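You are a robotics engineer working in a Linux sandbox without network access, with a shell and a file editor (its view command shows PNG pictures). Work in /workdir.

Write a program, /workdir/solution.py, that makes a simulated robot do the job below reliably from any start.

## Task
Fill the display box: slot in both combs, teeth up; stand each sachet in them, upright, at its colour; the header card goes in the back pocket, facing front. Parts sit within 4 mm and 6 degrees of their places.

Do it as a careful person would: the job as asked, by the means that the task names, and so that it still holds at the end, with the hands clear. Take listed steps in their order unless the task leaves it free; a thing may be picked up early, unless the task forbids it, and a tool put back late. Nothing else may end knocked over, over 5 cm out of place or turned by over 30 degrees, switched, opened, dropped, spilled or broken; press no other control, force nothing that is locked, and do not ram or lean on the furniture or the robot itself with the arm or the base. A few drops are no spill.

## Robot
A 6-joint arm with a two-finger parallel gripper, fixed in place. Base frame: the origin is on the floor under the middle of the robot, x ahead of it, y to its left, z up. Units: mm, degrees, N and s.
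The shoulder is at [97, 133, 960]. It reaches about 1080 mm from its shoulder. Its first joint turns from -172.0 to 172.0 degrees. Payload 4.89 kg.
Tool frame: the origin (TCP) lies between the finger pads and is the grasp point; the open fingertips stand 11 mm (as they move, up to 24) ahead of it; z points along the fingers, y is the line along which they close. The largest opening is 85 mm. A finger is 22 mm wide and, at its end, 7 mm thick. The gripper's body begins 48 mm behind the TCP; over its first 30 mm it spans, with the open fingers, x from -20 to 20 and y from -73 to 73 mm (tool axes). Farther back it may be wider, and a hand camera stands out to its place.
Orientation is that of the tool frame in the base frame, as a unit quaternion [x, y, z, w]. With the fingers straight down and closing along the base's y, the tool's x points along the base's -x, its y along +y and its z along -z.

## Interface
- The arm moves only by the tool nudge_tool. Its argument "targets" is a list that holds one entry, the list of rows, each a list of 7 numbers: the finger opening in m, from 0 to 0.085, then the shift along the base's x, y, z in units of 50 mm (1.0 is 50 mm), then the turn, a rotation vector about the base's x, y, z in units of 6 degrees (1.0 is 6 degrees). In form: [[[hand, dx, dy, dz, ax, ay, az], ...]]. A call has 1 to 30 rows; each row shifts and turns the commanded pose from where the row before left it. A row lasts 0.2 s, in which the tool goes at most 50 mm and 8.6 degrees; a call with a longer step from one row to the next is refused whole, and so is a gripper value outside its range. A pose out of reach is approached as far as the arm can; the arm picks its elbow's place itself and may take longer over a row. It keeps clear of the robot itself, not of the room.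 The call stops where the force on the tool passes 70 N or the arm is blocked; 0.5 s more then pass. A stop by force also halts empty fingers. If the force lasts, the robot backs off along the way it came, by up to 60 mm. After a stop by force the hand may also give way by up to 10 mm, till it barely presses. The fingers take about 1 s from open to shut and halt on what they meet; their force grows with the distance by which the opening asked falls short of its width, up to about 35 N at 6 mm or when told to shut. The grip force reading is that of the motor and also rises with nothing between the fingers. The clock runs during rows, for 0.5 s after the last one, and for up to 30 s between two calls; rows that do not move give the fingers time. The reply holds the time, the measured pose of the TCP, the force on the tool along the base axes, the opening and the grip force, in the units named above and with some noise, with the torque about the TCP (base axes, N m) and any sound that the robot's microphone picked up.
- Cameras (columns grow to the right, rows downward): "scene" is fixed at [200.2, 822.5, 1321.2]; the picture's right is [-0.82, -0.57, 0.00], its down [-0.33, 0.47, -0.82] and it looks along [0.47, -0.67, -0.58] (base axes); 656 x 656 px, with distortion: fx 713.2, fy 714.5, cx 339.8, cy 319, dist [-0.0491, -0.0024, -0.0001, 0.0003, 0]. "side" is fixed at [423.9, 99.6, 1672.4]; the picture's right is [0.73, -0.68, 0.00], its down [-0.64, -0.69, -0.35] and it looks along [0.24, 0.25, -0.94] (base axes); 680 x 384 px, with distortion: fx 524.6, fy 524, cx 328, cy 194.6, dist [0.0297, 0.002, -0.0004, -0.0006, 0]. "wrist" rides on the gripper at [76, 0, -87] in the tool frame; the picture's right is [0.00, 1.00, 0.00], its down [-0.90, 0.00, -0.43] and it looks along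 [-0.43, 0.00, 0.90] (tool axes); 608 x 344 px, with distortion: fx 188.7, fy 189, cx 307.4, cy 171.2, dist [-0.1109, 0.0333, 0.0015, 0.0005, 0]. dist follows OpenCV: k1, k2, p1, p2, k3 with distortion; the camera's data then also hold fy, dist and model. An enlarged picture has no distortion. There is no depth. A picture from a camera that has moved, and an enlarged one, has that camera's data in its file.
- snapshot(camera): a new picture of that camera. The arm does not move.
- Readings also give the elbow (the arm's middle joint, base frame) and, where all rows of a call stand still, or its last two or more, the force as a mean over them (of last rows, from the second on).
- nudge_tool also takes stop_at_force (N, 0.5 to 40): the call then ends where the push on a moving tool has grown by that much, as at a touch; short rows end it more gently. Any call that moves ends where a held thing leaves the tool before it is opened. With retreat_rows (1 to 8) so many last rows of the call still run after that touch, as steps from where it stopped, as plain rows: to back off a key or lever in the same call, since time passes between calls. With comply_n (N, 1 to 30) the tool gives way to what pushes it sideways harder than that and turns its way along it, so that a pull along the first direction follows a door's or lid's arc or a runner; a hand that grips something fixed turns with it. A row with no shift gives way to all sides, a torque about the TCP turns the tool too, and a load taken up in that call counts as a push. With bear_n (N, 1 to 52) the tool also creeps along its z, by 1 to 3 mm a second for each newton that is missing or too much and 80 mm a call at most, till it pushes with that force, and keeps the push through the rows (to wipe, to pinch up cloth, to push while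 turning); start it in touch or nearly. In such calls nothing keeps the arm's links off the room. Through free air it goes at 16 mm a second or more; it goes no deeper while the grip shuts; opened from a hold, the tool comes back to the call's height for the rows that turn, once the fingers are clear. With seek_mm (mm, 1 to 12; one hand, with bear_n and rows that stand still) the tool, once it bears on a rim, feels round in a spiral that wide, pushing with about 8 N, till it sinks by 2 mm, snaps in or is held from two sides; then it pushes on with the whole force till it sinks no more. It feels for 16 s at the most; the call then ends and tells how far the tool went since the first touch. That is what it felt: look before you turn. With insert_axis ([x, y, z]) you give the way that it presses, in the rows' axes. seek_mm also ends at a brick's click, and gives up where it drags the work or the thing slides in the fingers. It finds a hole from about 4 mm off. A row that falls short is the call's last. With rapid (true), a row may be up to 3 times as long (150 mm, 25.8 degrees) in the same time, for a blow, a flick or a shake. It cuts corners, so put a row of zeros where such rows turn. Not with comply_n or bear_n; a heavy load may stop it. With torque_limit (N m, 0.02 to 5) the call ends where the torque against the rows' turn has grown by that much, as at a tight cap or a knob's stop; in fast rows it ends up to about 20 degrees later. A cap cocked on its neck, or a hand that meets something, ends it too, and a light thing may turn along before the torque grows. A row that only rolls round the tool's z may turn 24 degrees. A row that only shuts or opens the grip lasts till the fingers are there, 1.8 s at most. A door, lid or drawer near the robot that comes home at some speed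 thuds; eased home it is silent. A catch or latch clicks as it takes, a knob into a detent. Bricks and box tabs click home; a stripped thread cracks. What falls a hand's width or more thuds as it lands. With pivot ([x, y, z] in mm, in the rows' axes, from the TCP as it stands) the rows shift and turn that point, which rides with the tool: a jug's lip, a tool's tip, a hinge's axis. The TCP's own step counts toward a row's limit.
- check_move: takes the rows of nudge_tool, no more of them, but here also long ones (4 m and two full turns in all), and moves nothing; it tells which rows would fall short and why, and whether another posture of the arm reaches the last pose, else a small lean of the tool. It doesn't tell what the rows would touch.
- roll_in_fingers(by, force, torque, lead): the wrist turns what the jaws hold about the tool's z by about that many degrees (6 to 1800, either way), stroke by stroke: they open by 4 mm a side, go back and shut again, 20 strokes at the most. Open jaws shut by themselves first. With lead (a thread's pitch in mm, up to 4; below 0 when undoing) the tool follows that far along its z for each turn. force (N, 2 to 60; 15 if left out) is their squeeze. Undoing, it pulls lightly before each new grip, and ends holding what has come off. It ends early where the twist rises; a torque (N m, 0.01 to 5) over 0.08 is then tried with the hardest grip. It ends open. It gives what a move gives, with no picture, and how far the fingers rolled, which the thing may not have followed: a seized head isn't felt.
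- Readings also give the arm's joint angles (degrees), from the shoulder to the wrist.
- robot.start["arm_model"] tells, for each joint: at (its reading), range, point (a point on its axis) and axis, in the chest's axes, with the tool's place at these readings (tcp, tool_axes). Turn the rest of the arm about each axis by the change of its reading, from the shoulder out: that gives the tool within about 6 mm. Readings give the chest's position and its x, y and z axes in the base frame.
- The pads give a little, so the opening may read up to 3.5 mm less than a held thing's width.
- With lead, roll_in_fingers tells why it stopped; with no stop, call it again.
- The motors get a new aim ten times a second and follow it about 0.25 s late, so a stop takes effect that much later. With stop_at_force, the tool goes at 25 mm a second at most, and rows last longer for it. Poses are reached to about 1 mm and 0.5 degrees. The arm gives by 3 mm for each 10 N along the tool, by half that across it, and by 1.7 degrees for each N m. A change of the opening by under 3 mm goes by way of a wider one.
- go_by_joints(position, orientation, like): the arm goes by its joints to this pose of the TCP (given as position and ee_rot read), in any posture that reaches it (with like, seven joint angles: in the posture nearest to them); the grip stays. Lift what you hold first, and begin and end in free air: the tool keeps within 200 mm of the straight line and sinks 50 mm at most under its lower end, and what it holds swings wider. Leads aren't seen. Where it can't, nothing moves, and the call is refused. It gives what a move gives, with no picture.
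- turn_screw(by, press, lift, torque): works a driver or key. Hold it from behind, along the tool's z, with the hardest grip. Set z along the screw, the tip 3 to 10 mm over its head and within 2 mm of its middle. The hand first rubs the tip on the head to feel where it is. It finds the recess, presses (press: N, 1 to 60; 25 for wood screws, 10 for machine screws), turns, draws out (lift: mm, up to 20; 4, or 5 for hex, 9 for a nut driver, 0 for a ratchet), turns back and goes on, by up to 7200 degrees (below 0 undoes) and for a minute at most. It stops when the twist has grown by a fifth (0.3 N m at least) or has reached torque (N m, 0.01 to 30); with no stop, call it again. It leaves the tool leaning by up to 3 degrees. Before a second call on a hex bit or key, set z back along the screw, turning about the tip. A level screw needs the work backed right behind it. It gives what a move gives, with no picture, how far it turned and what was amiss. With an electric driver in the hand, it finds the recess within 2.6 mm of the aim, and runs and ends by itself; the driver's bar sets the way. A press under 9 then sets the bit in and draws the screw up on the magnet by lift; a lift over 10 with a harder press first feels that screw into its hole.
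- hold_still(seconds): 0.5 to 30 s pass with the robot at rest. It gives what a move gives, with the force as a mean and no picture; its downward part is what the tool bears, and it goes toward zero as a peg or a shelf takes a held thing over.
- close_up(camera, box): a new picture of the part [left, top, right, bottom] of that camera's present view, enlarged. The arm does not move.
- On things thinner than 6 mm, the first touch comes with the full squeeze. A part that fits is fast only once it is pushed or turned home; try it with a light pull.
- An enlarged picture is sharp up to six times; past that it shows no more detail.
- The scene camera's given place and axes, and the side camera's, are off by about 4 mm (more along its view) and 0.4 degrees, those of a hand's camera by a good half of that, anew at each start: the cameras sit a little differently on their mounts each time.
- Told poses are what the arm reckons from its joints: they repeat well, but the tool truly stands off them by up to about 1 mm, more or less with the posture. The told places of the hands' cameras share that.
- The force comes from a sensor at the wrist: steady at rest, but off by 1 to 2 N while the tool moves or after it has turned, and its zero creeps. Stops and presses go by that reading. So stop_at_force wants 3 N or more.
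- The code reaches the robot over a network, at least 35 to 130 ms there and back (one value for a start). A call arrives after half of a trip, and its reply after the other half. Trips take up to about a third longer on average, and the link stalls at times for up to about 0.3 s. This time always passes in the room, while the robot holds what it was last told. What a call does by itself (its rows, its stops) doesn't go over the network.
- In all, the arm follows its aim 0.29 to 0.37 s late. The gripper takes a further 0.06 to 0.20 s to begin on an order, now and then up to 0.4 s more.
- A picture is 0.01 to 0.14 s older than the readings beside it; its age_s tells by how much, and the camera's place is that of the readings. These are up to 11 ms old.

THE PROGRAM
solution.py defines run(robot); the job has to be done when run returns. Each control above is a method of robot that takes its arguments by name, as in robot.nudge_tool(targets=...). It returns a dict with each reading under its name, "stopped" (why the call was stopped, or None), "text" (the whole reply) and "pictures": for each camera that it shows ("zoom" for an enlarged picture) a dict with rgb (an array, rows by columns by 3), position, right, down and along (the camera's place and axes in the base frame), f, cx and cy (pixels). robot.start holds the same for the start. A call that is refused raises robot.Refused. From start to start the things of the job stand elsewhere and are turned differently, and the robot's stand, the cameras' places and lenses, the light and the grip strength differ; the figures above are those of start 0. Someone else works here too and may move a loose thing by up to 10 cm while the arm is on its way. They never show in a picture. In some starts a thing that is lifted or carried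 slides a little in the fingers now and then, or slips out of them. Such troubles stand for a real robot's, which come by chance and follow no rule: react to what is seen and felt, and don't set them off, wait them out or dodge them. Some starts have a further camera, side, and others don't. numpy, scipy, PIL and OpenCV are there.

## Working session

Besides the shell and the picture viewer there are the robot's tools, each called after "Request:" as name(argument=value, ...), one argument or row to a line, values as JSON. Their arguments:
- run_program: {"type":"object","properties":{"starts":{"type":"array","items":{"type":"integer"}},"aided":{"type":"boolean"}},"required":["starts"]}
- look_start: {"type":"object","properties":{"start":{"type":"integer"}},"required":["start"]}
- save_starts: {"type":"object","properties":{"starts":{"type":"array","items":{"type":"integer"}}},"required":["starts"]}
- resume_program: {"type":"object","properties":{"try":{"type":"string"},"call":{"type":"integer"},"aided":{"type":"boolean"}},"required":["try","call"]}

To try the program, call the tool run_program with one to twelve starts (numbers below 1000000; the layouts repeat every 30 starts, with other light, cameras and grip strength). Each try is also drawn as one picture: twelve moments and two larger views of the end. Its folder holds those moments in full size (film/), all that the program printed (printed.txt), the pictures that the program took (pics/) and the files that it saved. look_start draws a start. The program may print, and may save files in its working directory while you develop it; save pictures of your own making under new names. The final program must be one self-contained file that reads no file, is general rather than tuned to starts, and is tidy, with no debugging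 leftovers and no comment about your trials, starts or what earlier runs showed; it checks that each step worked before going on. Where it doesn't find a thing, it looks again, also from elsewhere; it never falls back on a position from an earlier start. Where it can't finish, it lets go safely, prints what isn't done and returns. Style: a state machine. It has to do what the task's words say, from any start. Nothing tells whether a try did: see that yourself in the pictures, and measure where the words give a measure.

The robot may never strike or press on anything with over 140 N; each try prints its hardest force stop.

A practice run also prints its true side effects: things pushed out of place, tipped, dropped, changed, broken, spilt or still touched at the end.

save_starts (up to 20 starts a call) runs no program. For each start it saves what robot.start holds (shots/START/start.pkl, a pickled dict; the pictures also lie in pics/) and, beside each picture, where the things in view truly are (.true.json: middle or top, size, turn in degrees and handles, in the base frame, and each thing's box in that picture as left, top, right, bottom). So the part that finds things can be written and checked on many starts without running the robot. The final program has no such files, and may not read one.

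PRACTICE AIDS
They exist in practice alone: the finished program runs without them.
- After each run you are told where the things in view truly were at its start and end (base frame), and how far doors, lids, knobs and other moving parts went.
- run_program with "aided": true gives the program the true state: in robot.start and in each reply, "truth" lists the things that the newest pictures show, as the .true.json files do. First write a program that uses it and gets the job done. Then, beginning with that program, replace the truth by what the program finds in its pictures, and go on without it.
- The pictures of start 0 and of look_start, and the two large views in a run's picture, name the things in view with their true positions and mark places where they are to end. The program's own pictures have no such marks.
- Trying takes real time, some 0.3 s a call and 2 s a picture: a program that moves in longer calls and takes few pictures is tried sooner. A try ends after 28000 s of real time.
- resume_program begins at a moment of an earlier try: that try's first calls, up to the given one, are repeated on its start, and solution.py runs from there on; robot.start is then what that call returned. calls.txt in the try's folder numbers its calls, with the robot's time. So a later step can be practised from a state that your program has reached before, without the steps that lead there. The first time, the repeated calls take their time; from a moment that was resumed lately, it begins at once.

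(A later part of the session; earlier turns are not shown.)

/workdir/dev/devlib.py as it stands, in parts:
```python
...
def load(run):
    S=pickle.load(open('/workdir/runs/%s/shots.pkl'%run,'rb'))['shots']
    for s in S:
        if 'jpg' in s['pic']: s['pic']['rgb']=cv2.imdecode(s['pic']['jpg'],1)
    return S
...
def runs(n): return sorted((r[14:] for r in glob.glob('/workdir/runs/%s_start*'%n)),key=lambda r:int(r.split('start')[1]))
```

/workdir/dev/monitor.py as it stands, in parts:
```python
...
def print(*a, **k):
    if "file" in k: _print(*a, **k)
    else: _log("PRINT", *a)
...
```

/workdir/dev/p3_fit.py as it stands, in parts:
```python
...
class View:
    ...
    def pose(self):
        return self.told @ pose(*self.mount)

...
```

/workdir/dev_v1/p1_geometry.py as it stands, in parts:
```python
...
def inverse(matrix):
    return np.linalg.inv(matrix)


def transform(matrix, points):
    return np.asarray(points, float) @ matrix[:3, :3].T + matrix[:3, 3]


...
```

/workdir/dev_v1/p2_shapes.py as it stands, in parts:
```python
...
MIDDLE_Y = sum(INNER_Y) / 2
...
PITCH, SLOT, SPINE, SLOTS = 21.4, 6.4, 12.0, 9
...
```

```bash
cd /workdir/runs && sed -n 1,40p 013_start20/log.txt | cut -c1-200; for s in 10 13 15 16 17 18 19 21 22 23 24; do grep -m1 "STATE survey" -A14 013_start$s/log.txt | grep -m1 "fit" | cut -c1-200; grep -m1 -A12 "STATE carry" 013_start$s/log.txt | grep "fit display" | cut -c1-200; done
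```

```text
STATE find_box | None cpu 1
    #1 t4 n16 d[343.8 439.7   2.6] -> [862.5, 336.4, 1041.3] F[0.1, -0.3, 1.1] T[0.0, 0.07, 0.02] w85.1 q7 -9 
      miss [-0.5 -0.6  0.1] [0.17, 0.12, 0.16]
    #2 shot 0 f 175
  fit display box v1 agree 0.93 colour 0.89 moved [ 0.8 -1.8  4.2 -0.   0.  -1.1] err [-1.9 -7.5  4.7] yaw -0.1 tilt 0/0.0
  fit display box v1 agree 0.54 colour 0.89 moved [-0.6  1.7  4.   0.   0.  -1.1] err [ 1.9 15.4  4.5] yaw 179.9 tilt 0/0.0
STATE calibrate_camera | None cpu 3
    #3 t11 n20 d[ -27.5   19.1 -117.2] -> [834.7, 354.6, 924.3] F[-0.5, -0.1, 2.7] T[0.01, 0.07, 0.05] w85.1 q7 -118 
      miss [ 1.   0.6 -0.1] [-0.11, 0.04, 0.06]
    #4 shot 1 f 287
  fit display box v1 agree 1.00 colour 0.97 moved [ 8.7  7.6  0.1 -0.   0.   0. ] err [6.8 0.1 4.8] yaw -0.1 tilt 0/0.0
    #5 t15 n12 d[   4.6 -118.6   -4.5] -> [840.2, 235.7, 919.7] F[-1.3, -0.3, 2.2] T[-0.09, -0.01, -0.01] w85.1 q7 -73 
      miss [ 0.7 -1.4 -0.5] [0.07, 0.19, 0.27]
    #6 shot 2 f 354
    #7 t18 n11 d[-69.8  72.4   0. ] -> [769.7, 307.6, 919.7] F[-0.5, -1.0, 0.7] T[0.13, -0.01, 0.15] w85.1 q7 -0 
      miss [ 0.2 -1.4 -0.1] [-0.16, -0.21, 0.0]
    #8 shot 3 f 351
    #9 t21 n12 d[118.    2.9   4.6] -> [887.5, 310.8, 924.1] F[0.3, 0.0, -0.8] T[-0.03, -0.01, -0.01] w85.1 q7 58 
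      miss [-0.5 -0.6  0.2] [0.04, 0.11, -0.16]
    #10 shot 4 f 287
  fit display box v1 agree 0.98 colour 0.97 moved [-13.   -0.4   0.   -0.    0.   -0. ] err [-6.2 -0.3  4.8] yaw -0.1 tilt 0/0.0
    #11 t25 n15 d[-11.7  50.3   0.5] -> [876.1, 361.8, 924.8] F[0.2, -0.4, 0.9] T[0.04, 0.07, 0.01] w85.1 q7 -29 
      miss [-0.2 -0.   0. ] [0.03, -0.02, 0.02]
    #12 shot 5 f 436
  fit display box v1 agree 0.97 colour 0.90 moved [ 6.6 -6.3 -0.  -0.  -0.   0. ] err [ 0.5 -6.5  4.8] yaw -0.0 tilt 0/0.0
  fit display box v1 agree 0.98 colour 0.97 moved [-6.6  6.3  0.  -0.   0.  -0. ] err [-6.2 -0.3  4.9] yaw -0.1 tilt 0/0.0
  fit display box v1 agree 0.98 colour 0.90 moved [ 6.7 -6.3 -0.  -0.   0.   0. ] err [ 0.5 -6.5  4.8] yaw -0.0 tilt 0/0.0
  fit display box v1 agree 0.66 colour 0.97 moved [ 6.7 -6.3 -0.   0.   0.  -0. ] err [6.2 8.3 4.8] yaw 179.9 tilt 0/0.0
  fit display box v1 agree 0.63 colour 0.90 moved [-6.7  6.2 -0.1  0.  -0.   0. ] err [-0.5 14.5  4.8] yaw 180.0 tilt 0/0.0
  fit display box v1 agree 1.00 colour 0.97 moved [ 6.4  6.6  0.1 -0.1  0.1 -0. ] err [6.9 0.1 4.9] yaw -0.1 tilt 0/0.1
  fit display box v1 agree 0.44 colour 0.73 moved [ 7.5 -3.4 -1.5 -0.1  0.2  0. ] err [  8.1 -10.    3.3] yaw -0.0 tilt 0/0.1
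  fit display box v1 agree 0.31 colour 0.88 moved [-6.8 -3.5 -2.3 -0.  -0.1 -0.1] err [ -6.3 -10.1   2.6] yaw -0.1 tilt 0/0.0
  fit display box v1 agree 0.96 colour 0.97 moved [-6.7  6.2  0.1 -0.1  0.1 -0. ] err [-6.2 -0.3  4.9] yaw -0.1 tilt 0/0.1
  fit display box v1 agree 0.97 colour 0.90 moved [ 0. -0.  0. -0.  0.  0.] err [ 0.5 -6.5  4.8] yaw -0.0 tilt 0/0.0
  mount [0.21, 5.8, 2.75, -0.01, -0.0, -0.01]
STATE survey | None cpu 5
    #13 t28 n3 d[0. 0. 0.] -> [876.1, 361.8, 924.7] F[0.1, 0.0, 1.2] T[-0.01, 0.05, 0.01] w85.1 q7 -29 
    #14 t31 n10 d[-215.8  142.4   79.6] -> [660.5, 504.0, 1003.8] F[0.2, 0.0, 1.0] T[0.0, 0.09, -0.01] w85.1 q7 -14 
      miss [-0.2 -0.3  0.6] [0.11, 0.04, -0.1]
    #15 shot 6 f 175
  fit header card v4 agree 0.76 colour 0.58 moved [ 1.2  4.8 -1.3  1.2  0.1 -1.5] err [-1.3 -1.2 -0.4] yaw 179.5 tilt 2/1.2
  fit display box v1 agree 0.99 colour 1.00 moved [ 0.4 -0.   0.1 -0.  -0.  -0. ] err [0.6 0.6 1. ] yaw 0.3 tilt 0/0.0
  fit display box v1 agree 0.96 colour 1.00 moved [ 0.1 -0.  -0.   0.  -0.   0. ] err [0.7 0.6 1. ] yaw 0.3 tilt 0/0.0
  fit header card v4 agree 0.83 colour 0.75 moved [  5.4 -17.3  -0.3   1.3   0.    4.5] err [-1.6  0.2 -0.9] yaw 179.5 tilt 2/1.3
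  fit display box v1 agree 0.98 colour 0.74 moved [ 0.2  0.4  0.   0.  -0.   0. ] err [ 0.7  0.3 -0.5] yaw 0.5 tilt 0/0.0
  fit display box v1 agree 0.99 colour 0.90 moved [-0.1 -0.3  0.  -0.  -0.  -0. ] err [ 0.6 -0.  -0.4] yaw 0.4 tilt 0/0.0
  fit header card v4 agree 0.77 colour 0.63 moved [-2.1  8.5  0.2  1.6 -0.   1.5] err [0.4 0.8 0.8] yaw -179.5 tilt 2/1.6
  fit display box v1 agree 0.93 colour 0.94 moved [ 0.2  0.2  0.2 -0.   0.  -0. ] err [-0.9  0.3  0.8] yaw 0.1 tilt 0/0.0
  fit display box v1 agree 0.94 colour 1.00 moved [ 0.2 -0.1  0.2 -0.   0.   0. ] err [-0.8  0.2  1. ] yaw 0.1 tilt 0/0.0
  fit header card v4 agree 0.90 colour 0.76 moved [-2.1  0.3 -0.3 -1.2 -0.1  0.4] err [-0.3 -1.   0.2] yaw 178.4 tilt 2/1.2
  fit display box v1 agree 0.97 colour 0.99 moved [-0.2  0.2  0.   0.  -0.  -0. ] err [-0.4 -0.   0.5] yaw -0.2 tilt 0/0.0
  fit display box v1 agree 0.95 colour 0.81 moved [-0.1 -0.2  0.1  0.  -0.  -0. ] err [-0.5 -0.3  0.6] yaw -0.2 tilt 0/0.0
  fit header card v4 agree 0.88 colour 0.76 moved [-3.   3.8 -1.4  0.5 -0.  -0.1] err [-1.2 -0.3 -0.6] yaw 179.9 tilt 2/0.5
  fit display box v1 agree 0.94 colour 0.89 moved [ 0.2  0.2  0.  -0.  -0.  -0. ] err [0.1 0.2 0.9] yaw -0.0 tilt 0/0.0
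  fit display box v1 agree 0.92 colour 0.98 moved [-0.2 -0.4  0.1 -0.   0.   0. ] err [-0.1 -0.1  1. ] yaw 0.0 tilt 0/0.0
  fit header card v4 agree 0.71 colour 0.83 moved [-5.1  4.8 -0.3  0.8  0.   0.8] err [-1.2 -1.4  0.2] yaw 179.8 tilt 2/0.8
  fit display box v1 agree 0.84 colour 0.99 moved [-0.2 -0.   0.2 -0.  -0.  -0. ] err [ 0.3 -0.   0.7] yaw -0.2 tilt 0/0.0
  fit display box v1 agree 0.89 colour 0.99 moved [-0.1  0.1  0.2 -0.  -0.   0. ] err [0.2 0.1 0.9] yaw -0.2 tilt 0/0.0
  fit header card v4 agree 0.84 colour 0.64 moved [  6.  -32.4  -0.2  -5.5  -0.1   1. ] err [-0.3 -0.3  0.5] yaw 179.0 tilt 2/5.5
  fit display box v1 agree 0.98 colour 0.95 moved [ 0.5  0.1 -0.1  0.  -0.   0.1] err [0.6 1.3 1. ] yaw 0.2 tilt 0/0.0
  fit display box v1 agree 0.99 colour 1.00 moved [ 0.1 -0.1 -0.   0.   0.  -0. ] err [0.7 1.2 0.9] yaw 0.2 tilt 0/0.0
  fit header card v4 agree 0.86 colour 0.75 moved [-1.4  5.9 -0.4  1.  -0.   0.6] err [-0.9 -0.3  0.5] yaw 179.6 tilt 2/1.0
  fit display box v1 agree 0.97 colour 0.93 moved [ 0.4 -0.3  0.1 -0.  -0.  -0. ] err [-0.1 -0.6  1. ] yaw -0.1 tilt 0/0.0
  fit display box v1 agree 0.97 colour 0.96 moved [-0.2  0.2  0.1 -0.  -0.   0. ] err [-0.4 -0.4  1.1] yaw -0.1 tilt 0/0.0
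  fit header card v4 agree 0.84 colour 0.61 moved [ 1.7  5.5 -1.1  1.8 -0.  -1.9] err [-0.4 -0.9  0.4] yaw -179.9 tilt 2/1.8
  fit display box v1 agree 1.00 colour 1.00 moved [ 0.4  0.  -0.2  0.  -0.   0. ] err [0.6 1.  1.3] yaw -0.2 tilt 0/0.0
  fit display box v1 agree 0.99 colour 1.00 moved [-0.1  0.   0.   0.   0.   0. ] err [0.5 1.  1.4] yaw -0.2 tilt 0/0.0
  fit header card v4 agree 0.80 colour 0.82 moved [ 0.1  6.8 -0.3  1.9  0.   1.1] err [ 0.3  0.5 -0.5] yaw -179.9 tilt 2/1.9
  fit display box v1 agree 0.98 colour 0.97 moved [ 0.3  0.2  0.1 -0.  -0.   0. ] err [ 0.2 -0.5 -0.1] yaw -0.2 tilt 0/0.0
  fit display box v1 agree 0.97 colour 0.98 moved [ 0.1 -0.   0.  -0.  -0.  -0. ] err [ 0.3 -0.5 -0.1] yaw -0.2 tilt 0/0.0
  fit header card v4 agree 0.89 colour 0.81 moved [ 0.8  5.3 -0.1 -0.2  0.  -2.5] err [-1.7 -0.7  0.8] yaw 179.5 tilt 2/0.2
  fit display box v1 agree 0.98 colour 1.00 moved [ 0.2  0.4  0.1  0.  -0.   0. ] err [0.1 0.4 1. ] yaw 0.1 tilt 0/0.0
  fit display box v1 agree 0.98 colour 0.91 moved [ 0.1 -0.1  0.1 -0.  -0.   0. ] err [0.3 0.3 1.1] yaw 0.1 tilt 0/0.0
```

```bash
cd /workdir/runs && sed -n 255,300p 013_start10/log.txt | cut -c1-230; echo ......; sed -n 645,700p 013_start10/log.txt | cut -c1-200
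```

```text
  grip (array([ 0.,  0., 78.]), array([ 0., -0.,  0.]), 0)
    #102 t174 n10 d[-302.7   76.6  -11.6] -> [375.9, 546.9, 862.5] F[-0.5, 0.2, -0.6] T[-0.04, -0.05, -0.02] w22.0 q7 -15 
      miss [-0.5  0.5  0.5] [0.16, -0.04, -0.38]
    #103 shot 30 f 376
  fit green sachet v1 agree 0.87 colour 0.83 moved [-1.6  0.5  0.3 -0.4  0.   1.4] err [0.1 1.  0.7] yaw 0.4 tilt 0/0.3
STATE grasp green sachet | green sachet in slot 3 cpu 15
    #104 t176 n4 d[ 38.9 -21.8 -18.2] -> [414.8, 524.4, 844.6] F[-0.7, 0.0, -1.0] T[-0.01, -0.09, -0.02] w22.0 q7 -21 
      miss [0.2 0.1 0.1] [-0.06, 0.1, 0.09]
    #105 t178 n5 d[  0.   0. -42.] -> [415.0, 524.5, 802.3] F[0.1, -0.1, 0.3] T[0.02, 0.0, 0.0] w22.0 q7 -21 
      miss [ 0.1 -0.   0.4] [0.1, 0.06, 0.09]
    #106 t180 n3 d[0. 0. 0.] -> [415.0, 524.5, 802.3] F[-0.1, -0.1, 0.2] T[0.01, -0.02, 0.0] w5.2 q7 -21 
STATE lift green sachet | green sachet in slot 3 cpu 15
    #107 t182 n4 d[ 0.  0. 30.] -> [415.3, 524.7, 832.4] F[0.0, 0.0, -0.6] T[0.0, 0.01, -0.02] w0.0 q7 -21 
      miss [-0.3 -0.2  0.1] [-0.1, 0.07, 0.05]
PRINT lift: the green sachet is not between the fingers
STATE recover green sachet | green sachet in slot 3 cpu 15
    #108 t182 n6 d[ 0.2  0.1 88. ] -> [415.0, 524.4, 842.1] F[-0.3, 0.0, 0.3] T[-0.02, -0.03, 0.0] w0.0 q7 -21 stopped in row 3: the held thing left the tool; the commanded pose is now the measured one
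PRINT recover: stopped in row 3: the held thing left the tool; the commanded pose is now the measured one
STATE recover | green sachet in slot 3 cpu 15
    #109 t184 n6 d[ 0.   0.  78.4] -> [415.0, 524.4, 920.5] F[-0.6, 0.3, -0.7] T[-0.05, -0.08, -0.02] w0.0 q7 -21 
      miss [-0.  0.  0.] [0.0, -0.0, -0.0]
STATE survey | green sachet in slot 3 cpu 15
    #110 t187 n3 d[0. 0. 0.] -> [415.1, 524.5, 920.8] F[-0.1, 0.0, -0.6] T[-0.01, -0.01, -0.02] w85.3 q7 -21 
    #111 t189 n7 d[76.9 99.8 79.9] -> [491.7, 624.6, 1000.4] F[0.1, -0.8, 0.6] T[0.11, -0.01, 0.01] w85.3 q7 1 
      miss [-0.1  0.4  0.1] [-0.06, -0.15, -0.0]
    #112 shot 31 f 175
    #113 t191 n7 d[ -23.5 -190.7    0. ] -> [468.3, 434.1, 1000.1] F[0.4, 0.1, 0.6] T[0.0, 0.04, 0.01] w85.3 q7 -11 
      miss [-0.3  0.4  0.4] [-0.06, -0.15, -0.0]
    #114 shot 32 f 175
    #115 t194 n10 d[ 195.6 -200.5    0.1] -> [663.3, 233.4, 1000.4] F[-0.1, 0.1, 1.1] T[-0.01, -0.05, 0.0] w85.3 q7 -35 
      miss [0.3 0.5 0.1] [-0.06, -0.15, -0.0]
    #116 shot 33 f 175
    #117 t196 n7 d[169.8  -2.1   0. ] -> [832.8, 230.8, 1000.7] F[0.6, 0.0, 0.1] T[0.01, 0.07, -0.01] w85.3 q7 -37 
      miss [ 0.8  0.3 -0.2] [-0.06, -0.15, -0.0]
    #118 shot 34 f 175
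  fit header card v4 agree 0.80 colour 0.61 moved [ 0.1  3.6 -1.4  1.2  0.  -1.6] err [-1.2 -1.4 -0.4] yaw 179.4 tilt 2/1.2
  fit red sachet v4 agree 0.93 colour 0.90 moved [-2.9  0.7  0.5  0.4  0.1 -2.4] err [-0.8 -0.8  1.1] yaw -0.4 tilt 0/0.4
  fit red sachet v4 agree 0.76 colour 0.87 moved [-1.6 -1.8 -0.2 -1.6 -0.   0.6] err [ 0.8 -2.8  0.3] yaw -0.4 tilt 0/1.6
  fit red sachet v4 agree 0.82 colour 0.66 moved [ 3.2 -0.3 -1.3 -1.2 -0.   2.7] err [ 2.  -1.3 -0.7] yaw -1.3 tilt 0/1.2
  fit yellow sachet v4 agree 0.76 colour 0.83 moved [-1.1 -2.7 -1.3 -1.8  0.1  1.2] err [-0.1 -0.9 -0.8] yaw 0.2 tilt 0/1.8
  fit yellow sachet v4 agree 0.77 colour 0.65 moved [-1.7 -0.8  0.6 -0.8  0.   0.4] err [-1.  -1.   1.1] yaw -0.6 tilt 0/0.8
  fit yellow sachet v4 agree 0.78 colour 0.47 moved [-1.5  2.1 -0.8  0.8 -0.1  3.2] err [ 1.9 -0.  -0.3] yaw -0.8 tilt 0/0.8
  fit green sachet v4 agree 0.83 colour 0.97 moved [-1.6 -7.6 -0.7 -4.4 -0.   3.5] err [ 0.9 -0.8 -0.3] yaw -0.5 tilt 4/4.4
STATE choose | green sachet in slot 3 cpu 18
STATE approach green sachet | green sachet in slot 3 cpu 18
  grip (array([ 0.,  0., 78.]), array([ 0., -0.,  0.]), 0)
......
  fit header card v1 agree 0.70 colour 1.00 moved [-0.1  0.5 -0.8  1.4 -0.  -0.5] err [0.6 0.5 0.1] yaw 0.1 tilt 1/1.4
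STATE choose header card | header card cpu 27
STATE inspect header card | header card cpu 27
    #265 t481 n28 d[-115.4  -19.4    0.8] -> [644.5, 512.3, 960.5] F[-1.9, 2.5, -4.5] T[-0.41, -0.21, -0.08] w84.7 q7 -13 
      miss [-1.2  0.2 -0.1] [-0.15, 0.06, 0.08]
    #266 shot 63 f 451
    #267 t483 n6 d[ 98.1 -99.9  -0. ] -> [742.4, 411.5, 960.1] F[-3.0, 2.5, -4.5] T[-0.42, -0.36, -0.08] w84.7 q7 -23 
      miss [-0.1 -0.3  0.3] [-0.26, 0.02, 0.18]
    #268 shot 64 f 452
  fit display box v1 agree 0.48 colour 0.01 moved [ 0.4 -1.3  0.   0.  -0.  -0. ] err [ 0.1 -1.   0.9] yaw -0.4 tilt 0/0.0
  fit display box v1 agree 0.14 colour 0.44 moved [10.3  6.4  0.   0.  -0.   3.1] err [-15.4  31.5   0.9] yaw -0.3 tilt 0/0.0
  fit display box v1 agree 0.48 colour 0.01 moved [ -0.3 -12.    0.   -0.   -0.    5.9] err [ 0.1 -1.   0.9] yaw -0.5 tilt 0/0.0
  fit display box v1 agree 0.21 colour 0.00 moved [ -4.9 -13.7   0.   -0.   -0.    2.5] err [-63.4   0.8   0.9] yaw -0.9 tilt 0/0.0
  fit display box v1 agree 0.14 colour 0.62 moved [-11.   -3.5  -0.   -0.    0.   -1.4] err [-38.6  55.    0.9] yaw -1.8 tilt 0/0.0
  fit comb v2 agree 0.57 colour 0.28 moved [-1.1 -0.7 -0.6 -0.1  0.   0.5] err [-0.6 -0.8  0.4] yaw -0.1 tilt 0/0.2
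  fit comb v2 agree 0.71 colour 0.38 moved [-0.2 -0.2 -0.5 -0.   0.   0.5] err [-0.5 -1.   0.4] yaw -0.1 tilt 0/0.1
  fit green sachet v2 agree 0.63 colour 0.91 moved [ 0.6  0.5 -0.6 -3.5 -0.2 -0.6] err [1.3 0.3 0.2] yaw -1.4 tilt 3/3.5
  fit green sachet v2 agree 0.56 colour 0.94 moved [ 1.   7.3 -1.1  1.1 -0.   0.1] err [ 1.3  4.1 -0.3] yaw 0.1 tilt 4/0.9
    #269 t488 n16 d[-107.4  105.7  -44.6] -> [634.5, 517.2, 915.8] F[-1.4, -0.1, 0.6] T[0.01, -0.2, 0.0] w84.7 q7 78 
      miss [ 0.1 -0.3 -0.1] [0.32, -0.13, -0.24]
    #270 shot 65 f 606
  fit display box v1 agree 0.96 colour 0.60 moved [ 0.5 -0.   0.1 -0.   0.  -0.1] err [0.1 0.2 1. ] yaw -0.5 tilt 0/0.0
  fit green sachet v1 agree 0.57 colour 1.00 moved [ 1.2  2.6  0.2 -2.   0.  -0.4] err [0.8 1.7 0.7] yaw 0.1 tilt 4/2.0
    #271 t495 n28 d[ 16.3 -17.4   0.9] -> [650.1, 498.9, 916.7] F[-4.6, 4.3, -8.0] T[-0.69, -0.56, -0.12] w84.7 q7 -104 
      miss [ 0.   1.4 -0. ] [0.26, 0.02, 0.38]
    #272 shot 66 f 603
  fit display box v1 agree 0.84 colour 0.00 moved [-0.1 -0.3  0.   0.   0.   0. ] err [-0.  -0.1  1. ] yaw -0.4 tilt 0/0.0
  fit green sachet v1 agree 0.47 colour 1.00 moved [ 0.9 -0.4  0.2 -4.1 -0.1 -0.3] err [0.2 0.2 0.6] yaw 0.3 tilt 4/4.1
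  fit green sachet v2 agree 0.75 colour 0.96 moved [ 0.8 -1.2  1.6 -4.1 -0.   0.5] err [ 0.5 -0.6  2.4] yaw 0.4 tilt 5/4.5
  fit yellow sachet v2 agree 0.60 colour 0.86 moved [ 0.5 -4.6 -0.2 -2.9 -0.  -0.2] err [ 0.5 -2.3  0.8] yaw 0.2 tilt 0/3.4
  fit yellow sachet v2 agree 0.65 colour 0.84 moved [ 0.5 -4.5 -0.6 -3.3 -0.1  0. ] err [-0.2 -2.5  0.3] yaw -0.8 tilt 0/3.7
  fit yellow sachet v2 agree 0.65 colour 0.53 moved [ 0.3 -3.9 -0.  -3.  -0.  -0.1] err [ 0.3 -2.4  0.8] yaw -0.5 tilt 0/3.4
  fit red sachet v2 agree 0.74 colour 0.97 moved [ 0.3 -0.6 -0.5 -0.6 -0.   0.3] err [ 0.1 -0.6  0.3] yaw -0.4 tilt 0/0.9
  fit red sachet v2 agree 0.65 colour 1.00 moved [-0.2  4.   0.2  2.5 -0.   0.6] err [-0.8  1.6  1. ] yaw 0.4 tilt 0/2.1
  fit red sachet v2 agree 0.64 colour 1.00 moved [-0.2  1.6 -0.4  1.2 -0.   0.1] err [-0.5  0.8  0.4] yaw 0.4 tilt 0/1.1
  fit header card v2 agree 0.81 colour 0.71 moved [-0.2  1.  -0.2 -0.3 -0.1 -0.1] err [0.6 1.6 0. ] yaw 0.0 tilt 1/1.1
STATE report header card | header card cpu 31
PRINT Not done: green sachet in slot 2
    #273 shot 67 f 687
    #274 shot 68 f 189
  final back comb [-0.  -0.5  0. ] tilt 0 yaw 0.0
  final front comb [-0.7 -0.6  0. ] tilt 0 yaw 0.0
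  final green sachet in slot 1 [1.2 2.1 0. ] tilt 3 yaw 0.0
  final green sachet in slot 2 [1.2 2.3 0. ] tilt 4 yaw -1.0
  final green sachet in slot 3 [0.5 1.7 0. ] tilt 5 yaw -1.0
  final yellow sachet in slot 4 [-0.2 -0.2  0. ] tilt 0 yaw -1.0
  final yellow sachet in slot 5 [ 0.5 -0.7  0. ] tilt 0 yaw 0.0
  final yellow sachet in slot 6 [-0.9 -0.5  0. ] tilt 0 yaw 0.0
  final red sachet in slot 7 [-0.2 -1.   0. ] tilt 0 yaw 0.0
  final red sachet in slot 8 [-0.2 -0.9  0. ] tilt 0 yaw -1.0
  final red sachet in slot 9 [-0.2 -0.7  0. ] tilt 0 yaw -1.0
  final header card [-0.7 -1.4 -0.5] tilt 1 yaw -1.0
TRUE ok [2.6 5.1] []
```

```bash
cd /workdir/dev && cat > t18.py <<'E'
from devlib import *
for run in runs(sys.argv[1]):
    S=pickle.load(open('/workdir/runs/%s/shots.pkl'%run,'rb'))['shots']
    hist={}
    for k,s in enumerate(S):
        if not s['truth']: continue
        b=[t for t in s['truth'] if t['name']=='display box']
        if not b: continue
        B=pose(*b[0]['centre'][:2],720,rz=b[0]['yaw'])
        for t in s['truth']:
            if t['name'].endswith('sachet'):
                l=transform(inverse(B),t['centre'])
                if abs(l[0])<100 and abs(l[1])<20 and l[2]<60:
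                    slot=int(round(l[0]/PITCH))+5
                    h=hist.setdefault(slot,[])
                    if not h or abs(h[-1][1]-t['tilt'])>=1: h.append((s['tag'].split()[0]+str(k),t['tilt'],round(l[0]-(slot-5)*PITCH,1),round(l[1]-MIDDLE_Y,1)))
    print(run,len(S))
    for sl in sorted(hist):
        if max(h[1] for h in hist[sl])>=2: print('   ',sl,' '.join('%s:%d(%.1f,%.1f)'%h for h in hist[sl]))
E
python3 t18.py 013
```

```text
013_start10 69
    1 check26:0(0.8,1.1) check29:3(-1.3,1.8)
    2 check29:0(-0.1,0.8) check37:5(-2.2,1.4) check41:4(-2.9,0.7)
    3 check37:0(-0.3,1.1) check41:5(-3.1,-0.3)
    7 check50:0(0.4,1.2) check53:3(-1.7,0.5) check61:0(1.0,-0.2)
    8 check53:0(0.2,0.2) check56:3(-1.9,0.8) check61:0(0.9,-0.2)
013_start13 81
013_start15 61
    4 check36:0(-0.3,1.0) check39:4(-1.7,1.1)
    8 check48:0(-0.5,0.5) check51:5(-2.7,0.0)
013_start16 63
    1 check24:0(1.1,-0.4) check34:3(-1.6,0.2) check40:0(0.6,0.4)
    2 check31:0(-0.0,-0.8) check34:5(-2.3,-1.0)
    4 check37:0(0.2,0.2) check40:3(-1.2,0.5) check46:0(0.2,0.2)
    5 check40:0(0.4,-0.5) check43:3(-1.0,-0.1) check57:0(0.5,-0.4)
013_start17 61
    1 check26:0(0.7,-0.2) check29:3(-0.7,-0.2) check51:0(-0.7,-0.2)
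    2 check29:0(1.3,0.5) check32:3(-0.9,1.2) check51:0(-0.1,0.5)
    3 check32:0(0.4,-0.2) check35:5(-1.0,-0.2) check48:4(-2.5,-0.2)
    6 check42:0(-0.2,-0.2) check45:3(-0.9,-0.9) check51:0(-0.2,-0.2)
    7 check45:0(-0.4,-1.7) check48:5(-2.5,-0.9)
013_start18 60
    1 check24:0(0.7,1.2) check27:3(-0.7,1.2) check53:0(0.7,1.2)
    2 check27:0(1.3,1.9) check30:3(-2.3,1.2) check33:0(-0.9,1.2)
    3 check30:0(-1.7,0.5) check33:5(-3.2,0.5)
    5 check36:0(-0.0,-0.2) check39:4(-2.8,-0.2) check53:5(-1.4,-0.2)
013_start19 59
013_start20 59
    2 check27:0(-0.1,0.8) check30:5(-1.5,0.7) check53:4(-2.2,0.0)
    5 check36:0(0.1,-1.7) check39:3(-2.0,-1.0) check42:0(0.1,-1.7)
    7 check42:0(-1.0,-0.2) check45:3(-1.7,0.5) check53:0(1.1,0.5)
013_start21 58
    3 check30:0(-0.2,0.4) check33:3(-1.6,0.3) check48:0(0.4,1.1)
013_start22 61
    7 check45:0(-0.4,-0.2) check48:3(-1.8,-0.2) check51:0(-0.4,-0.2)
    8 check48:0(-0.6,1.2) check51:3(-2.0,1.2) check56:0(0.1,0.5)
013_start23 64
    1 check24:0(0.1,0.2) check27:5(-1.3,0.2) check33:4(-2.7,0.1)
    3 check30:0(-0.2,1.0) check33:5(-3.1,0.9) check45:4(-2.4,1.6) check53:5(-3.1,0.9)
    5 check36:0(0.2,-0.2) check45:3(-1.2,-0.3) check48:0(0.2,-0.2)
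    6 check39:0(0.8,-1.2) check42:4(-1.3,-0.6)
    7 check42:0(-0.1,-0.8) check45:5(-1.5,-0.9)
013_start24 58
    1 check24:0(0.7,-0.2) check27:5(-1.4,-0.9) check33:4(-2.1,-0.2)
    3 check30:0(0.4,-0.2) check33:5(-2.5,-0.2) check48:4(-2.5,-0.2) check53:5(-3.2,-0.1)
    6 check39:0(0.5,0.5) check42:3(-1.6,-0.2) check45:0(0.5,0.5)
    7 check42:0(0.3,0.5) check45:5(-1.8,1.2)
```

```bash
cd /workdir/runs && sed -n 525,545p 013_start13/log.txt | cut -c1-200; echo ...; grep -n "header card" 013_start13/log.txt | grep -v STATE | cut -c1-170; echo; sed -n 44,75p 013_start16/log.txt | grep fit | cut -c1-170;  sed -n 196,230p 013_start16/log.txt | cut -c1-170 | grep -v "#\|miss"
```

```text
    #214 shot 48 f 381
  fit display box v1 agree 0.95 colour 1.00 moved [ 0.1 -0.3  0.  -0.   0.  -0. ] err [-0.2 -0.3 -0.4] yaw 0.4 tilt 0/0.0
  fit red sachet v1 agree 0.92 colour 0.57 moved [ 0.3 -0.2 -0.2  0.  -0.   0.6] err [ 0.7 -0.  -1.1] yaw 0.0 tilt 0/0.0
STATE choose red sachet | red sachet in slot 9 cpu 23
STATE approach header card | header card cpu 23
  grip (array([-55.,   0., 125.]), array([180.,  40.,   0.]), 0)
    #215 t426 n30 d[-321.4  286.5   84. ] -> [696.0, 590.5, 957.3] F[-1.5, 2.8, 4.0] T[-0.25, -0.21, 0.2] w49.9 q7 -12 
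      miss [-0.4  0.8  0.4] [0.14, -0.32, -0.05]
    #216 shot 49 f 609
    #217 t431 n18 d[-55.3  21.4 -48.6] -> [640.8, 611.4, 908.7] F[-3.1, 6.6, 4.6] T[-0.23, -0.07, 0.02] w49.9 q7 -88 
      miss [-0.3 -0.   0.1] [0.02, 0.21, 0.49]
    #218 shot 50 f 326
  fit header card v2 agree 0.86 colour 0.83 moved [-1.   0.8 -0.4 -0.1 -0.   0.7] err [ 0.5  0.7 -1.3] yaw 0.2 tilt 2/1.4
STATE grasp header card | header card cpu 25
PRINT grasp: there is no free way for the hand
STATE recover header card | header card cpu 25
    #219 t432 n1 d[-0.1  0.1 10.2] -> [640.9, 611.3, 919.1] F[-3.6, 7.0, 4.1] T[-0.31, -0.17, 0.0] w49.9 q7 -88 
      miss [0.1 0.  0.1] [0.2, -0.08, 0.07]
STATE survey header card | header card cpu 25
    #220 t434 n3 d[0. 0. 0.] -> [640.9, 611.3, 919.1] F[-3.2, 7.0, 4.5] T[-0.28, -0.09, -0.02] w84.6 q7 -88 
    #221 t439 n18 d[ 54.6 -89.5  80. ] -> [695.5, 522.0, 999.4] F[-2.1, 2.6, 5.2] T[-0.24, -0.28, 0.21] w84.6 q7 -22 
...
50:  fit header card v4 agree 0.83 colour 0.75 moved [  5.4 -17.3  -0.3   1.3   0.    4.5] err [-1.6  0.2 -0.9] yaw 179.5 tilt 2/1.3
537:  fit header card v2 agree 0.86 colour 0.83 moved [-1.   0.8 -0.4 -0.1 -0.   0.7] err [ 0.5  0.7 -1.3] yaw 0.2 tilt 2/1.4
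557:  fit header card v4 agree 0.67 colour 0.57 moved [ 15.8 -20.8  -1.   -2.7  -0.1   5. ] err [-2.7  3.3 -1.4] yaw -180.0 tilt 2/2.7
567:  fit header card v2 agree 0.39 colour 0.68 moved [-0.4  8.3 -0.1  1.2 -0.1  0.1] err [ 2.2  3.6 -1.2] yaw 0.1 tilt 2/3.8
568:  fit header card v2 agree 0.47 colour 0.66 moved [ 0.1  6.   0.4 -0.9 -0.   0. ] err [ 2.8  3.8 -0.7] yaw 0.0 tilt 2/1.7
575:  fit header card v2 agree 0.99 colour 0.97 moved [-2.3 -1.   0.5 -3.9  0.   0.1] err [ 0.4  0.3 -1. ] yaw 0.2 tilt 2/1.3
595:  fit header card v4 agree 0.89 colour 0.75 moved [  7.2 -18.5  -0.2   1.3   0.    4.6] err [-1.3  0.  -0.6] yaw 179.6 tilt 2/1.3
605:  fit header card v2 agree 0.82 colour 0.79 moved [-0.4  0.3 -0.6 -0.1 -0.   0.6] err [ 1.   0.4 -1.1] yaw 0.2 tilt 2/1.3
625:  fit header card v4 agree 0.66 colour 0.58 moved [ 14.4 -22.1  -0.9  -3.1  -0.1   2.2] err [-3.1  3.3 -1.4] yaw -179.8 tilt 2/3.1
635:  fit header card v2 agree 0.41 colour 0.70 moved [-1.5  5.9 -0.7 -0.1 -0.   0. ] err [ 1.6  2.8 -1.8] yaw 0.2 tilt 2/2.9
636:  fit header card v2 agree 0.49 colour 0.65 moved [-0.1  5.2 -0.3 -1.5  0.1 -0. ] err [ 3.   3.7 -1.3] yaw 0.1 tilt 2/1.5
643:  fit header card v2 agree 0.55 colour 0.52 moved [ 0.  -5.7  0.8 -4.8 -0.   0.1] err [ 3.1 -3.4 -0.8] yaw 0.2 tilt 2/1.7
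685:  fit header card v1 agree 0.61 colour 0.68 moved [ 1.  -3.1  0.   1.8 -0.  -0. ] err [ 1.3 -3.8 -0.4] yaw -0.3 tilt 2/1.8
690:  fit header card v1 agree 0.67 colour 1.00 moved [-0.6  0.6 -0.6  2.3  0.   0. ] err [ 0.  -0.3 -1. ] yaw -0.2 tilt 2/2.3
711:  fit header card v2 agree 0.90 colour 0.86 moved [ 0.6  1.9  0.2  0.4 -0.1  0. ] err [ 0.1  0.6 -0.7] yaw -0.1 tilt 2/2.7
727:  final header card [-0.1 -1.5 -0.5] tilt 2 yaw 0.0

  fit header card v4 agree 0.90 colour 0.76 moved [-2.1  0.3 -0.3 -1.2 -0.1  0.4] err [-0.3 -1.   0.2] yaw 178.4 tilt 2/1.2
  fit red sachet v4 agree 0.97 colour 0.99 moved [-1.9  0.6  0.8  0.7 -0.  -0.4] err [-0.8 -0.6  0.8] yaw -0.4 tilt 0/0.7
  fit red sachet v4 agree 0.86 colour 0.72 moved [-1.7 -0.6 -0.  -0.4  0.   1.8] err [-0.4 -0.8 -0.1] yaw -0.2 tilt 0/0.4
  fit red sachet v4 agree 0.87 colour 0.66 moved [-2.6 -0.7  0.2 -0.5 -0.  -0.5] err [-0.7 -0.5  0.2] yaw -0.5 tilt 0/0.5
  fit yellow sachet v4 agree 0.87 colour 0.84 moved [-0.1 -2.7  0.2 -1.6 -0.   2.8] err [-1.2 -1.6  0.2] yaw -0.2 tilt 0/1.6
  fit yellow sachet v4 agree 0.87 colour 0.81 moved [-1.3 -2.  -0.  -1.7 -0.   2. ] err [-0.6 -2.1 -0.1] yaw 0.0 tilt 0/1.7
  fit yellow sachet v4 agree 0.33 colour 0.57 moved [-7.4  0.4 -1.4 -1.4 -0.   1.7] err [  25.1 -224.7   -1.5] yaw 10.7 tilt 0/1.4
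  fit yellow sachet v4 agree 0.22 colour 0.52 moved [-6.8 -1.6 -0.4  0.9  0.   2.1] err [-27.2 189.9  -0.5] yaw -8.9 tilt 0/0.9
  fit yellow sachet v4 agree 0.88 colour 0.52 moved [-0.8 -0.3  0.5  0.  -0.  -1. ] err [-0.4 -0.4  0.4] yaw -1.0 tilt 0/0.0
  fit green sachet v4 agree 0.96 colour 0.82 moved [ 1.1 -0.4  0.1 -0.2  0.  -1.1] err [-0.6  0.2  0.1] yaw -0.1 tilt 0/0.2
  fit green sachet v4 agree 0.89 colour 0.82 moved [ 2.8  0.5  0.2 -0.2 -0.  -0.5] err [-1.  -0.6  0.2] yaw -0.5 tilt 0/0.2
  fit green sachet v4 agree 0.69 colour 0.23 moved [-4.4  2.3 -0.4  0.5 -0.  -2.1] err [ -51.7 -130.1   -0.4] yaw -89.1 tilt 0/0.5
  fit comb v4 agree 0.84 colour 1.00 moved [ 0.7 -0.  -0.2  0.9 -0.1 -0.1] err [ 0.   1.3 -0.2] yaw -0.1 tilt 0/0.9
  fit comb v4 agree 0.82 colour 1.00 moved [ 2.5 -0.4 -0.3 -0.7 -0.1 -0. ] err [-0.3  0.9 -0.3] yaw -0.0 tilt 0/0.7
  fit comb v1 agree 0.77 colour 1.00 moved [ 0.6  0.2  1.   0.5  0.  -0.1] err [0.3 0.9 0.7] yaw -0.1 tilt 0/0.1
  fit display box v1 agree 0.94 colour 1.00 moved [-0.1  0.3 -0.1  0.   0.  -0. ] err [0.8 0.3 0.4] yaw -0.1 tilt 0/0.0
  fit green sachet v1 agree 0.74 colour 0.99 moved [-0.4  1.2 -0.1  0.3 -0.   0.1] err [-1.3  0.7 -0.2] yaw 0.1 tilt 0/0.3
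STATE choose green sachet | green sachet in slot 1 cpu 14
STATE approach green sachet | green sachet in slot 2 cpu 14
  grip None
PRINT approach: no grip on the green sachet reaches its place
STATE recover green sachet | green sachet in slot 2 cpu 15
STATE survey green sachet | green sachet in slot 2 cpu 15
  fit header card v4 agree 0.90 colour 0.76 moved [-2.2  0.6 -0.1 -1.  -0.1 -2.7] err [-0.2 -1.   0.3] yaw 178.3 tilt 2/1.0
  fit red sachet v4 agree 0.95 colour 0.99 moved [-1.8  1.4  0.9  1.4 -0.  -0.5] err [-0.6 -0.3  0.8] yaw -0.5 tilt 0/1.4
  fit red sachet v4 agree 0.93 colour 0.79 moved [-3.1  1.   0.2 -0.1  0.  -0.9] err [-0.2 -0.6  0.1] yaw 0.1 tilt 0/0.1
  fit red sachet v4 agree 0.89 colour 0.67 moved [ 0.3 -0.6  0.3  0.1 -0.  -0.8] err [-0.7 -0.5  0.2] yaw -0.8 tilt 0/0.1
  fit yellow sachet v4 agree 0.83 colour 0.86 moved [-1.3 -0.8  0.1 -1.1 -0.   2.6] err [-0.9 -1.4  0. ] yaw -0.4 tilt 0/1.1
  fit yellow sachet v4 agree 0.88 colour 0.76 moved [-1.4 -0.1  0.1 -0.3  0.   1.9] err [-0.7 -1.   0. ] yaw -0.1 tilt 0/0.3
  fit yellow sachet v4 agree 0.91 colour 0.54 moved [-0.8 -0.5  0.5  0.1 -0.1 -1.1] err [-0.3 -0.5  0.4] yaw -1.1 tilt 0/0.1
  fit green sachet v4 agree 0.83 colour 0.79 moved [ 0.2  0.6  0.3 -0.  -0.  -0.7] err [-0.9 -0.7  0.2] yaw -0.7 tilt 0/0.0
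  fit green sachet v4 agree 0.64 colour 0.00 moved [-8.2  0.9 -0.1  0.5  0.  -6.6] err [ -32.1 -137.    -0.2] yaw 83.4 tilt 0/0.5
  fit green sachet v4 agree 0.90 colour 0.90 moved [ 2.  -2.2  0.3 -0.8 -0.  -1. ] err [-0.6 -0.5  0.2] yaw -0.0 tilt 0/0.8
STATE choose green sachet | green sachet in slot 2 cpu 18
```

```bash
cd /workdir/runs && sed -n 76,116p 013_start15/log.txt | cut -c1-200; echo; sed -n 126,160p 013_start17/log.txt | cut -c1-200 | grep -v miss;  echo; sed -n 80,112p 013_start10/log.txt | cut -c1-200 | grep -v miss; grep -n "def let_go" -A4 ../dev_v1/p7_job.py; grep -n "def release" -A8 ../dev_v1/p7_job.py
```

```text
    #25 t51 n4 d[ -0.    0.1 -39.1] -> [748.9, 273.2, 768.0] F[-0.3, 0.0, 0.1] T[0.01, -0.06, 0.0] w21.9 q7 50 
      miss [-0.6 -0.4  0. ] [-0.15, -0.07, -0.15]
    #26 t53 n3 d[0. 0. 0.] -> [748.9, 273.2, 768.0] F[-0.1, 0.2, 0.0] T[-0.01, -0.03, 0.0] w4.1 q7 50 
STATE lift comb | back comb cpu 11
    #27 t55 n4 d[ 0.  0. 30.] -> [748.4, 273.2, 797.4] F[0.0, 0.0, -0.9] T[-0.01, -0.01, -0.01] w4.1 q7 50 
      miss [ 0.1 -0.6  0.6] [-0.08, -0.04, -0.08]
    #28 shot 11 f 192
  fit comb v1 agree 0.76 colour 0.63 moved [-0.2 -0.4 10.9  0.  -0.  -0. ] err [ 0.9 -0.2  1.3] yaw -0.5 tilt 0/0.1
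    #29 t56 n2 d[ 0.   0.4 34.2] -> [749.0, 273.8, 832.3] F[-0.1, 0.0, -0.9] T[0.01, -0.01, 0.0] w4.1 q7 50 
      miss [-0.3  0.1 -0.3] [-0.15, -0.07, -0.15]
STATE carry comb | back comb cpu 11
    #30 t58 n7 d[101.4 130.9  11.1] -> [850.0, 405.3, 843.2] F[-0.3, -0.3, -0.7] T[0.05, -0.05, 0.0] w4.1 q7 56 
      miss [ 0.5  0.3 -0. ] [0.33, -0.02, 0.05]
    #31 shot 12 f 192
  fit comb v1 agree 0.67 colour 0.80 moved [ 0.8 -0.2 11.5 -0.  -0.9 -0. ] err [2.  0.3 1.7] yaw 0.1 tilt 0/0.3
    #32 shot 13 f 238
  fit display box v1 agree 0.93 colour 0.94 moved [ 0.2  0.2  0.2 -0.   0.  -0. ] err [-0.9  0.3  0.8] yaw 0.1 tilt 0/0.0
STATE insert comb | back comb cpu 11
    #33 t60 n4 d[  0.7  -0.2 -20.4] -> [850.8, 404.6, 822.6] F[0.3, 0.3, 0.4] T[-0.04, 0.06, 0.01] w4.1 q7 56 
      miss [-0.  -0.1  0.2] [0.02, -0.04, 0.01]
    #34 shot 14 f 219
  fit display box v1 agree 0.94 colour 1.00 moved [ 0.2 -0.1  0.2 -0.   0.   0. ] err [-0.8  0.2  1. ] yaw 0.1 tilt 0/0.0
    #35 t61 n1 d[ 0.1 -0.1  0.2] -> [850.8, 404.6, 822.6] F[0.3, 0.5, 0.3] T[-0.07, 0.05, 0.0] w4.1 q7 56 
      miss [ 0.1 -0.1  0.4] [0.02, -0.04, 0.04]
    #36 t65 n21 d[  0.   -0.  -24.9] -> [851.1, 404.9, 804.3] F[0.0, -0.2, -0.3] T[0.02, -0.01, 0.01] w4.1 q7 56 stopped in row 19: the force on the tool changed by as much as was asked; the commanded
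PRINT the comb caught on the way in
    #37 t66 n2 d[-0.2 -0.3 18.7] -> [850.8, 404.2, 823.1] F[0.0, -0.4, -0.7] T[0.07, 0.0, -0.03] w4.1 q7 56 
      miss [-0.1 -0.4 -0.1] [-0.12, -0.12, 0.04]
STATE insert comb | back comb cpu 11
    #38 t68 n2 d[ 0.   0.1 -0. ] -> [850.8, 404.2, 823.0] F[0.0, -0.1, -0.2] T[0.02, -0.01, 0.0] w4.1 q7 56 
      miss [-0.1 -0.4 -0. ] [0.02, -0.04, 0.04]
    #39 shot 15 f 219
  fit display box v1 agree 0.97 colour 0.99 moved [ 0.5  0.3  0.1 -0.   0.  -0.1] err [-1.  -0.1  1.1] yaw 0.0 tilt 0/0.0
    #40 shot 16 f 192
  fit comb v1 agree 0.68 colour 0.82 moved [ 0.5 -0.3 11.6 -0.  -0.5 -0. ] err [1.6 0.3 1.6] yaw 0.1 tilt 1/0.0
    #41 t69 n1 d[ 0.6 -0.1  0. ] -> [851.0, 404.3, 823.3] F[-0.2, 0.3, -0.1] T[-0.06, -0.02, 0.03] w4.1 q7 56 
      miss [ 0.3 -0.4 -0.3] [0.17, 0.05, -0.04]
    #42 t74 n21 d[  0.1   0.  -25.1] -> [851.2, 404.5, 798.0] F[0.1, 0.0, 1.1] T[0.01, 0.01, 0.01] w4.1 q7 56 
      miss [ 0.3 -0.1  0. ] [0.17, 0.05, -0.04]
    #43 t77 n12 d[  0.1  -0.  -34. ] -> [851.2, 404.3, 767.8] F[0.1, 0.1, 0.7] T[-0.05, -0.03, 0.02] w4.1 q7 56 stopped in row 12: the force on the tool changed by as much as was asked; the commanded 
STATE release comb | back comb cpu 11

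    #48 shot 17 f 193
  fit comb v1 agree 0.50 colour 0.87 moved [ 0.1  0.2 11.1  0.  -0.3 -0. ] err [0.3 0.2 1.2] yaw -0.1 tilt 0/0.4
    #49 t86 n2 d[ 0.3  0.1 34.2] -> [581.2, 284.5, 832.1] F[0.1, -0.2, -0.4] T[0.03, 0.01, -0.03] w3.9 q7 70 
STATE carry comb | front comb cpu 12
    #50 t88 n6 d[88.  73.7 11. ] -> [668.8, 359.0, 843.1] F[-0.4, 0.1, 0.4] T[-0.02, -0.05, -0.02] w3.9 q7 65 
    #51 shot 18 f 193
  fit comb v1 agree 0.53 colour 0.96 moved [ 0.4  0.1 11.3 -0.  -0.4 -0. ] err [0.  0.2 1.7] yaw 0.1 tilt 0/0.2
    #52 shot 19 f 239
  fit display box v1 agree 0.87 colour 0.90 moved [-0.4 -0.   0.2  0.   0.   0. ] err [-0.1  0.5  1.2] yaw 0.2 tilt 0/0.0
STATE insert comb | front comb cpu 13
    #53 t90 n3 d[ -0.1  -0.1 -20. ] -> [669.0, 358.9, 822.7] F[0.7, -0.6, -0.1] T[0.09, 0.09, 0.01] w3.9 q7 65 
    #54 shot 20 f 219
  fit display box v1 agree 0.85 colour 0.84 moved [ 0.2 -0.   0.1  0.   0.  -0. ] err [0.1 0.4 1.3] yaw 0.2 tilt 0/0.0
    #55 t91 n1 d[ 0.2 -0.3  0.2] -> [669.1, 358.0, 822.8] F[0.7, -0.5, 0.1] T[0.07, 0.12, 0.01] w3.9 q7 64 
    #56 t96 n21 d[  0.1   0.1 -24.9] -> [669.3, 358.4, 804.8] F[-0.4, 0.3, 0.0] T[-0.04, -0.06, -0.03] w3.9 q7 65 stopped in row 18: the force on the tool changed by as much as was asked; the commande
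PRINT the comb caught on the way in
    #57 t97 n2 d[ 0.1 -0.1 18.4] -> [669.2, 358.1, 823.3] F[-0.1, 0.2, -0.1] T[-0.02, -0.02, -0.04] w3.9 q7 65 
STATE insert comb | front comb cpu 13
    #58 t98 n2 d[ 0.1  0.  -0. ] -> [669.2, 358.1, 823.3] F[0.0, 0.0, 0.1] T[-0.01, 0.01, 0.0] w3.9 q7 65 
    #59 shot 21 f 219
  fit display box v1 agree 0.85 colour 0.75 moved [ 0.6  0.1 -0.1  0.  -0.  -0. ] err [ 0.  -0.2  1.2] yaw 0.1 tilt 0/0.0
    #60 shot 22 f 193
  fit comb v1 agree 0.53 colour 0.95 moved [ 0.1  0.2 10.9 -0.  -0.4  0. ] err [0.2 0.6 0.5] yaw 0.1 tilt 1/0.1
    #61 t99 n1 d[ 0.4 -0.1  0.3] -> [670.1, 358.1, 823.3] F[0.0, 0.6, -0.1] T[-0.09, 0.0, 0.02] w3.9 q7 64 
    #62 t104 n21 d[ -0.1   0.  -25. ] -> [670.2, 358.2, 798.2] F[-0.6, -1.1, 0.2] T[0.16, -0.08, 0.02] w3.9 q7 64 
    #63 t107 n12 d[ -0.1  -0.  -33.9] -> [670.3, 358.2, 767.7] F[0.5, 0.5, 0.2] T[-0.03, 0.05, 0.0] w3.9 q7 64 stopped in row 12: the force on the tool changed by as much as was asked; the commanded p

    #28 shot 11 f 193
  fit comb v1 agree 0.81 colour 0.83 moved [ 0.3 -0.5 10.9 -0.   0.1 -0.2] err [-0.7 -0.8  1.3] yaw 0.3 tilt 0/0.2
    #29 t54 n2 d[ 0.1  0.3 34.1] -> [613.1, 355.0, 832.1] F[-0.2, 0.1, -0.7] T[-0.02, -0.03, -0.02] w4.1 q7 64 
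STATE carry comb | back comb cpu 10
    #30 t56 n6 d[100.  121.7  11.2] -> [713.0, 476.5, 843.0] F[-0.6, -0.2, 0.0] T[0.02, -0.09, -0.01] w4.1 q7 72 
    #31 shot 12 f 193
  fit comb v1 agree 0.66 colour 0.87 moved [ 0.2 -0.9 10.9 -0.   0.2 -0.2] err [-0.  -0.6  1.2] yaw -0.6 tilt 0/0.1
    #32 shot 13 f 238
  fit display box v1 agree 0.99 colour 1.00 moved [ 0.4 -0.   0.1 -0.  -0.  -0. ] err [0.6 0.6 1. ] yaw 0.3 tilt 0/0.0
STATE insert comb | back comb cpu 11
    #33 t58 n3 d[ -0.   -0.5 -19.8] -> [713.0, 476.5, 823.5] F[0.3, 0.1, 0.3] T[0.0, 0.06, 0.01] w4.1 q7 72 
    #34 shot 14 f 221
  fit display box v1 agree 0.96 colour 1.00 moved [ 0.1 -0.  -0.   0.  -0.   0. ] err [0.7 0.6 1. ] yaw 0.3 tilt 0/0.0
    #35 t59 n1 d[ 0.1 -0.2 -0. ] -> [713.0, 476.5, 823.6] F[0.0, 0.1, 0.1] T[-0.01, 0.01, 0.0] w4.1 q7 72 
    #36 t63 n21 d[  0.   -0.1 -25.1] -> [713.7, 475.8, 805.5] F[0.1, -0.2, -0.7] T[0.03, 0.02, 0.0] w4.1 q7 72 stopped in row 18: the force on the tool changed by as much as was asked; the commanded p
PRINT the comb caught on the way in
    #37 t64 n2 d[-0.6  0.3 17.8] -> [713.0, 476.4, 823.8] F[0.1, -0.3, -0.1] T[0.03, 0.01, -0.01] w4.1 q7 72 
STATE insert comb | back comb cpu 11
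    #38 t65 n2 d[ 0.  -0.1 -0.1] -> [713.0, 476.4, 823.7] F[0.1, -0.3, -0.4] T[0.04, 0.01, 0.0] w4.1 q7 72 
    #39 shot 15 f 221
  fit display box v1 agree 0.98 colour 1.00 moved [ 0.2  0.2 -0.1  0.  -0.  -0. ] err [0.9 0.7 0.9] yaw 0.3 tilt 0/0.0
    #40 shot 16 f 193
  fit comb v1 agree 0.70 colour 0.86 moved [ 0.5 -0.8 10.6 -0.   0.1 -0.1] err [-0.5 -1.   0.6] yaw 0.4 tilt 0/0.1
    #41 t66 n1 d[ 0.5 -0.1  0.1] -> [713.0, 476.4, 823.8] F[0.0, -0.4, -0.1] T[0.05, 0.0, 0.0] w4.1 q7 72 
    #42 t71 n21 d[  0.2  -0.1 -25.1] -> [713.2, 476.6, 798.1] F[0.3, 0.1, 0.8] T[-0.01, 0.06, 0.01] w4.1 q7 72 
247:    def let_go(self, holder):
248-        """Open the fingers a little and draw them off the part."""
249-        self.arm.set_fingers(self.kind.width + 8.0)
250-        up = self.part.pose[:3, 2]
251-        self.part.attach(holder)
254:    def release(self):
255-        self.let_go(self.box)
256-        self.part.pose = self.target
257-        return self.check
258-
259-    def check(self):
260-        """See that the part sits in its place."""
261-        tool = self.part.pose @ self.grip
262-        nearer = np.sign(self.part.pose[:3, 1] @ self.box.pose[:3, :3] @ (1, -1, 0))
```

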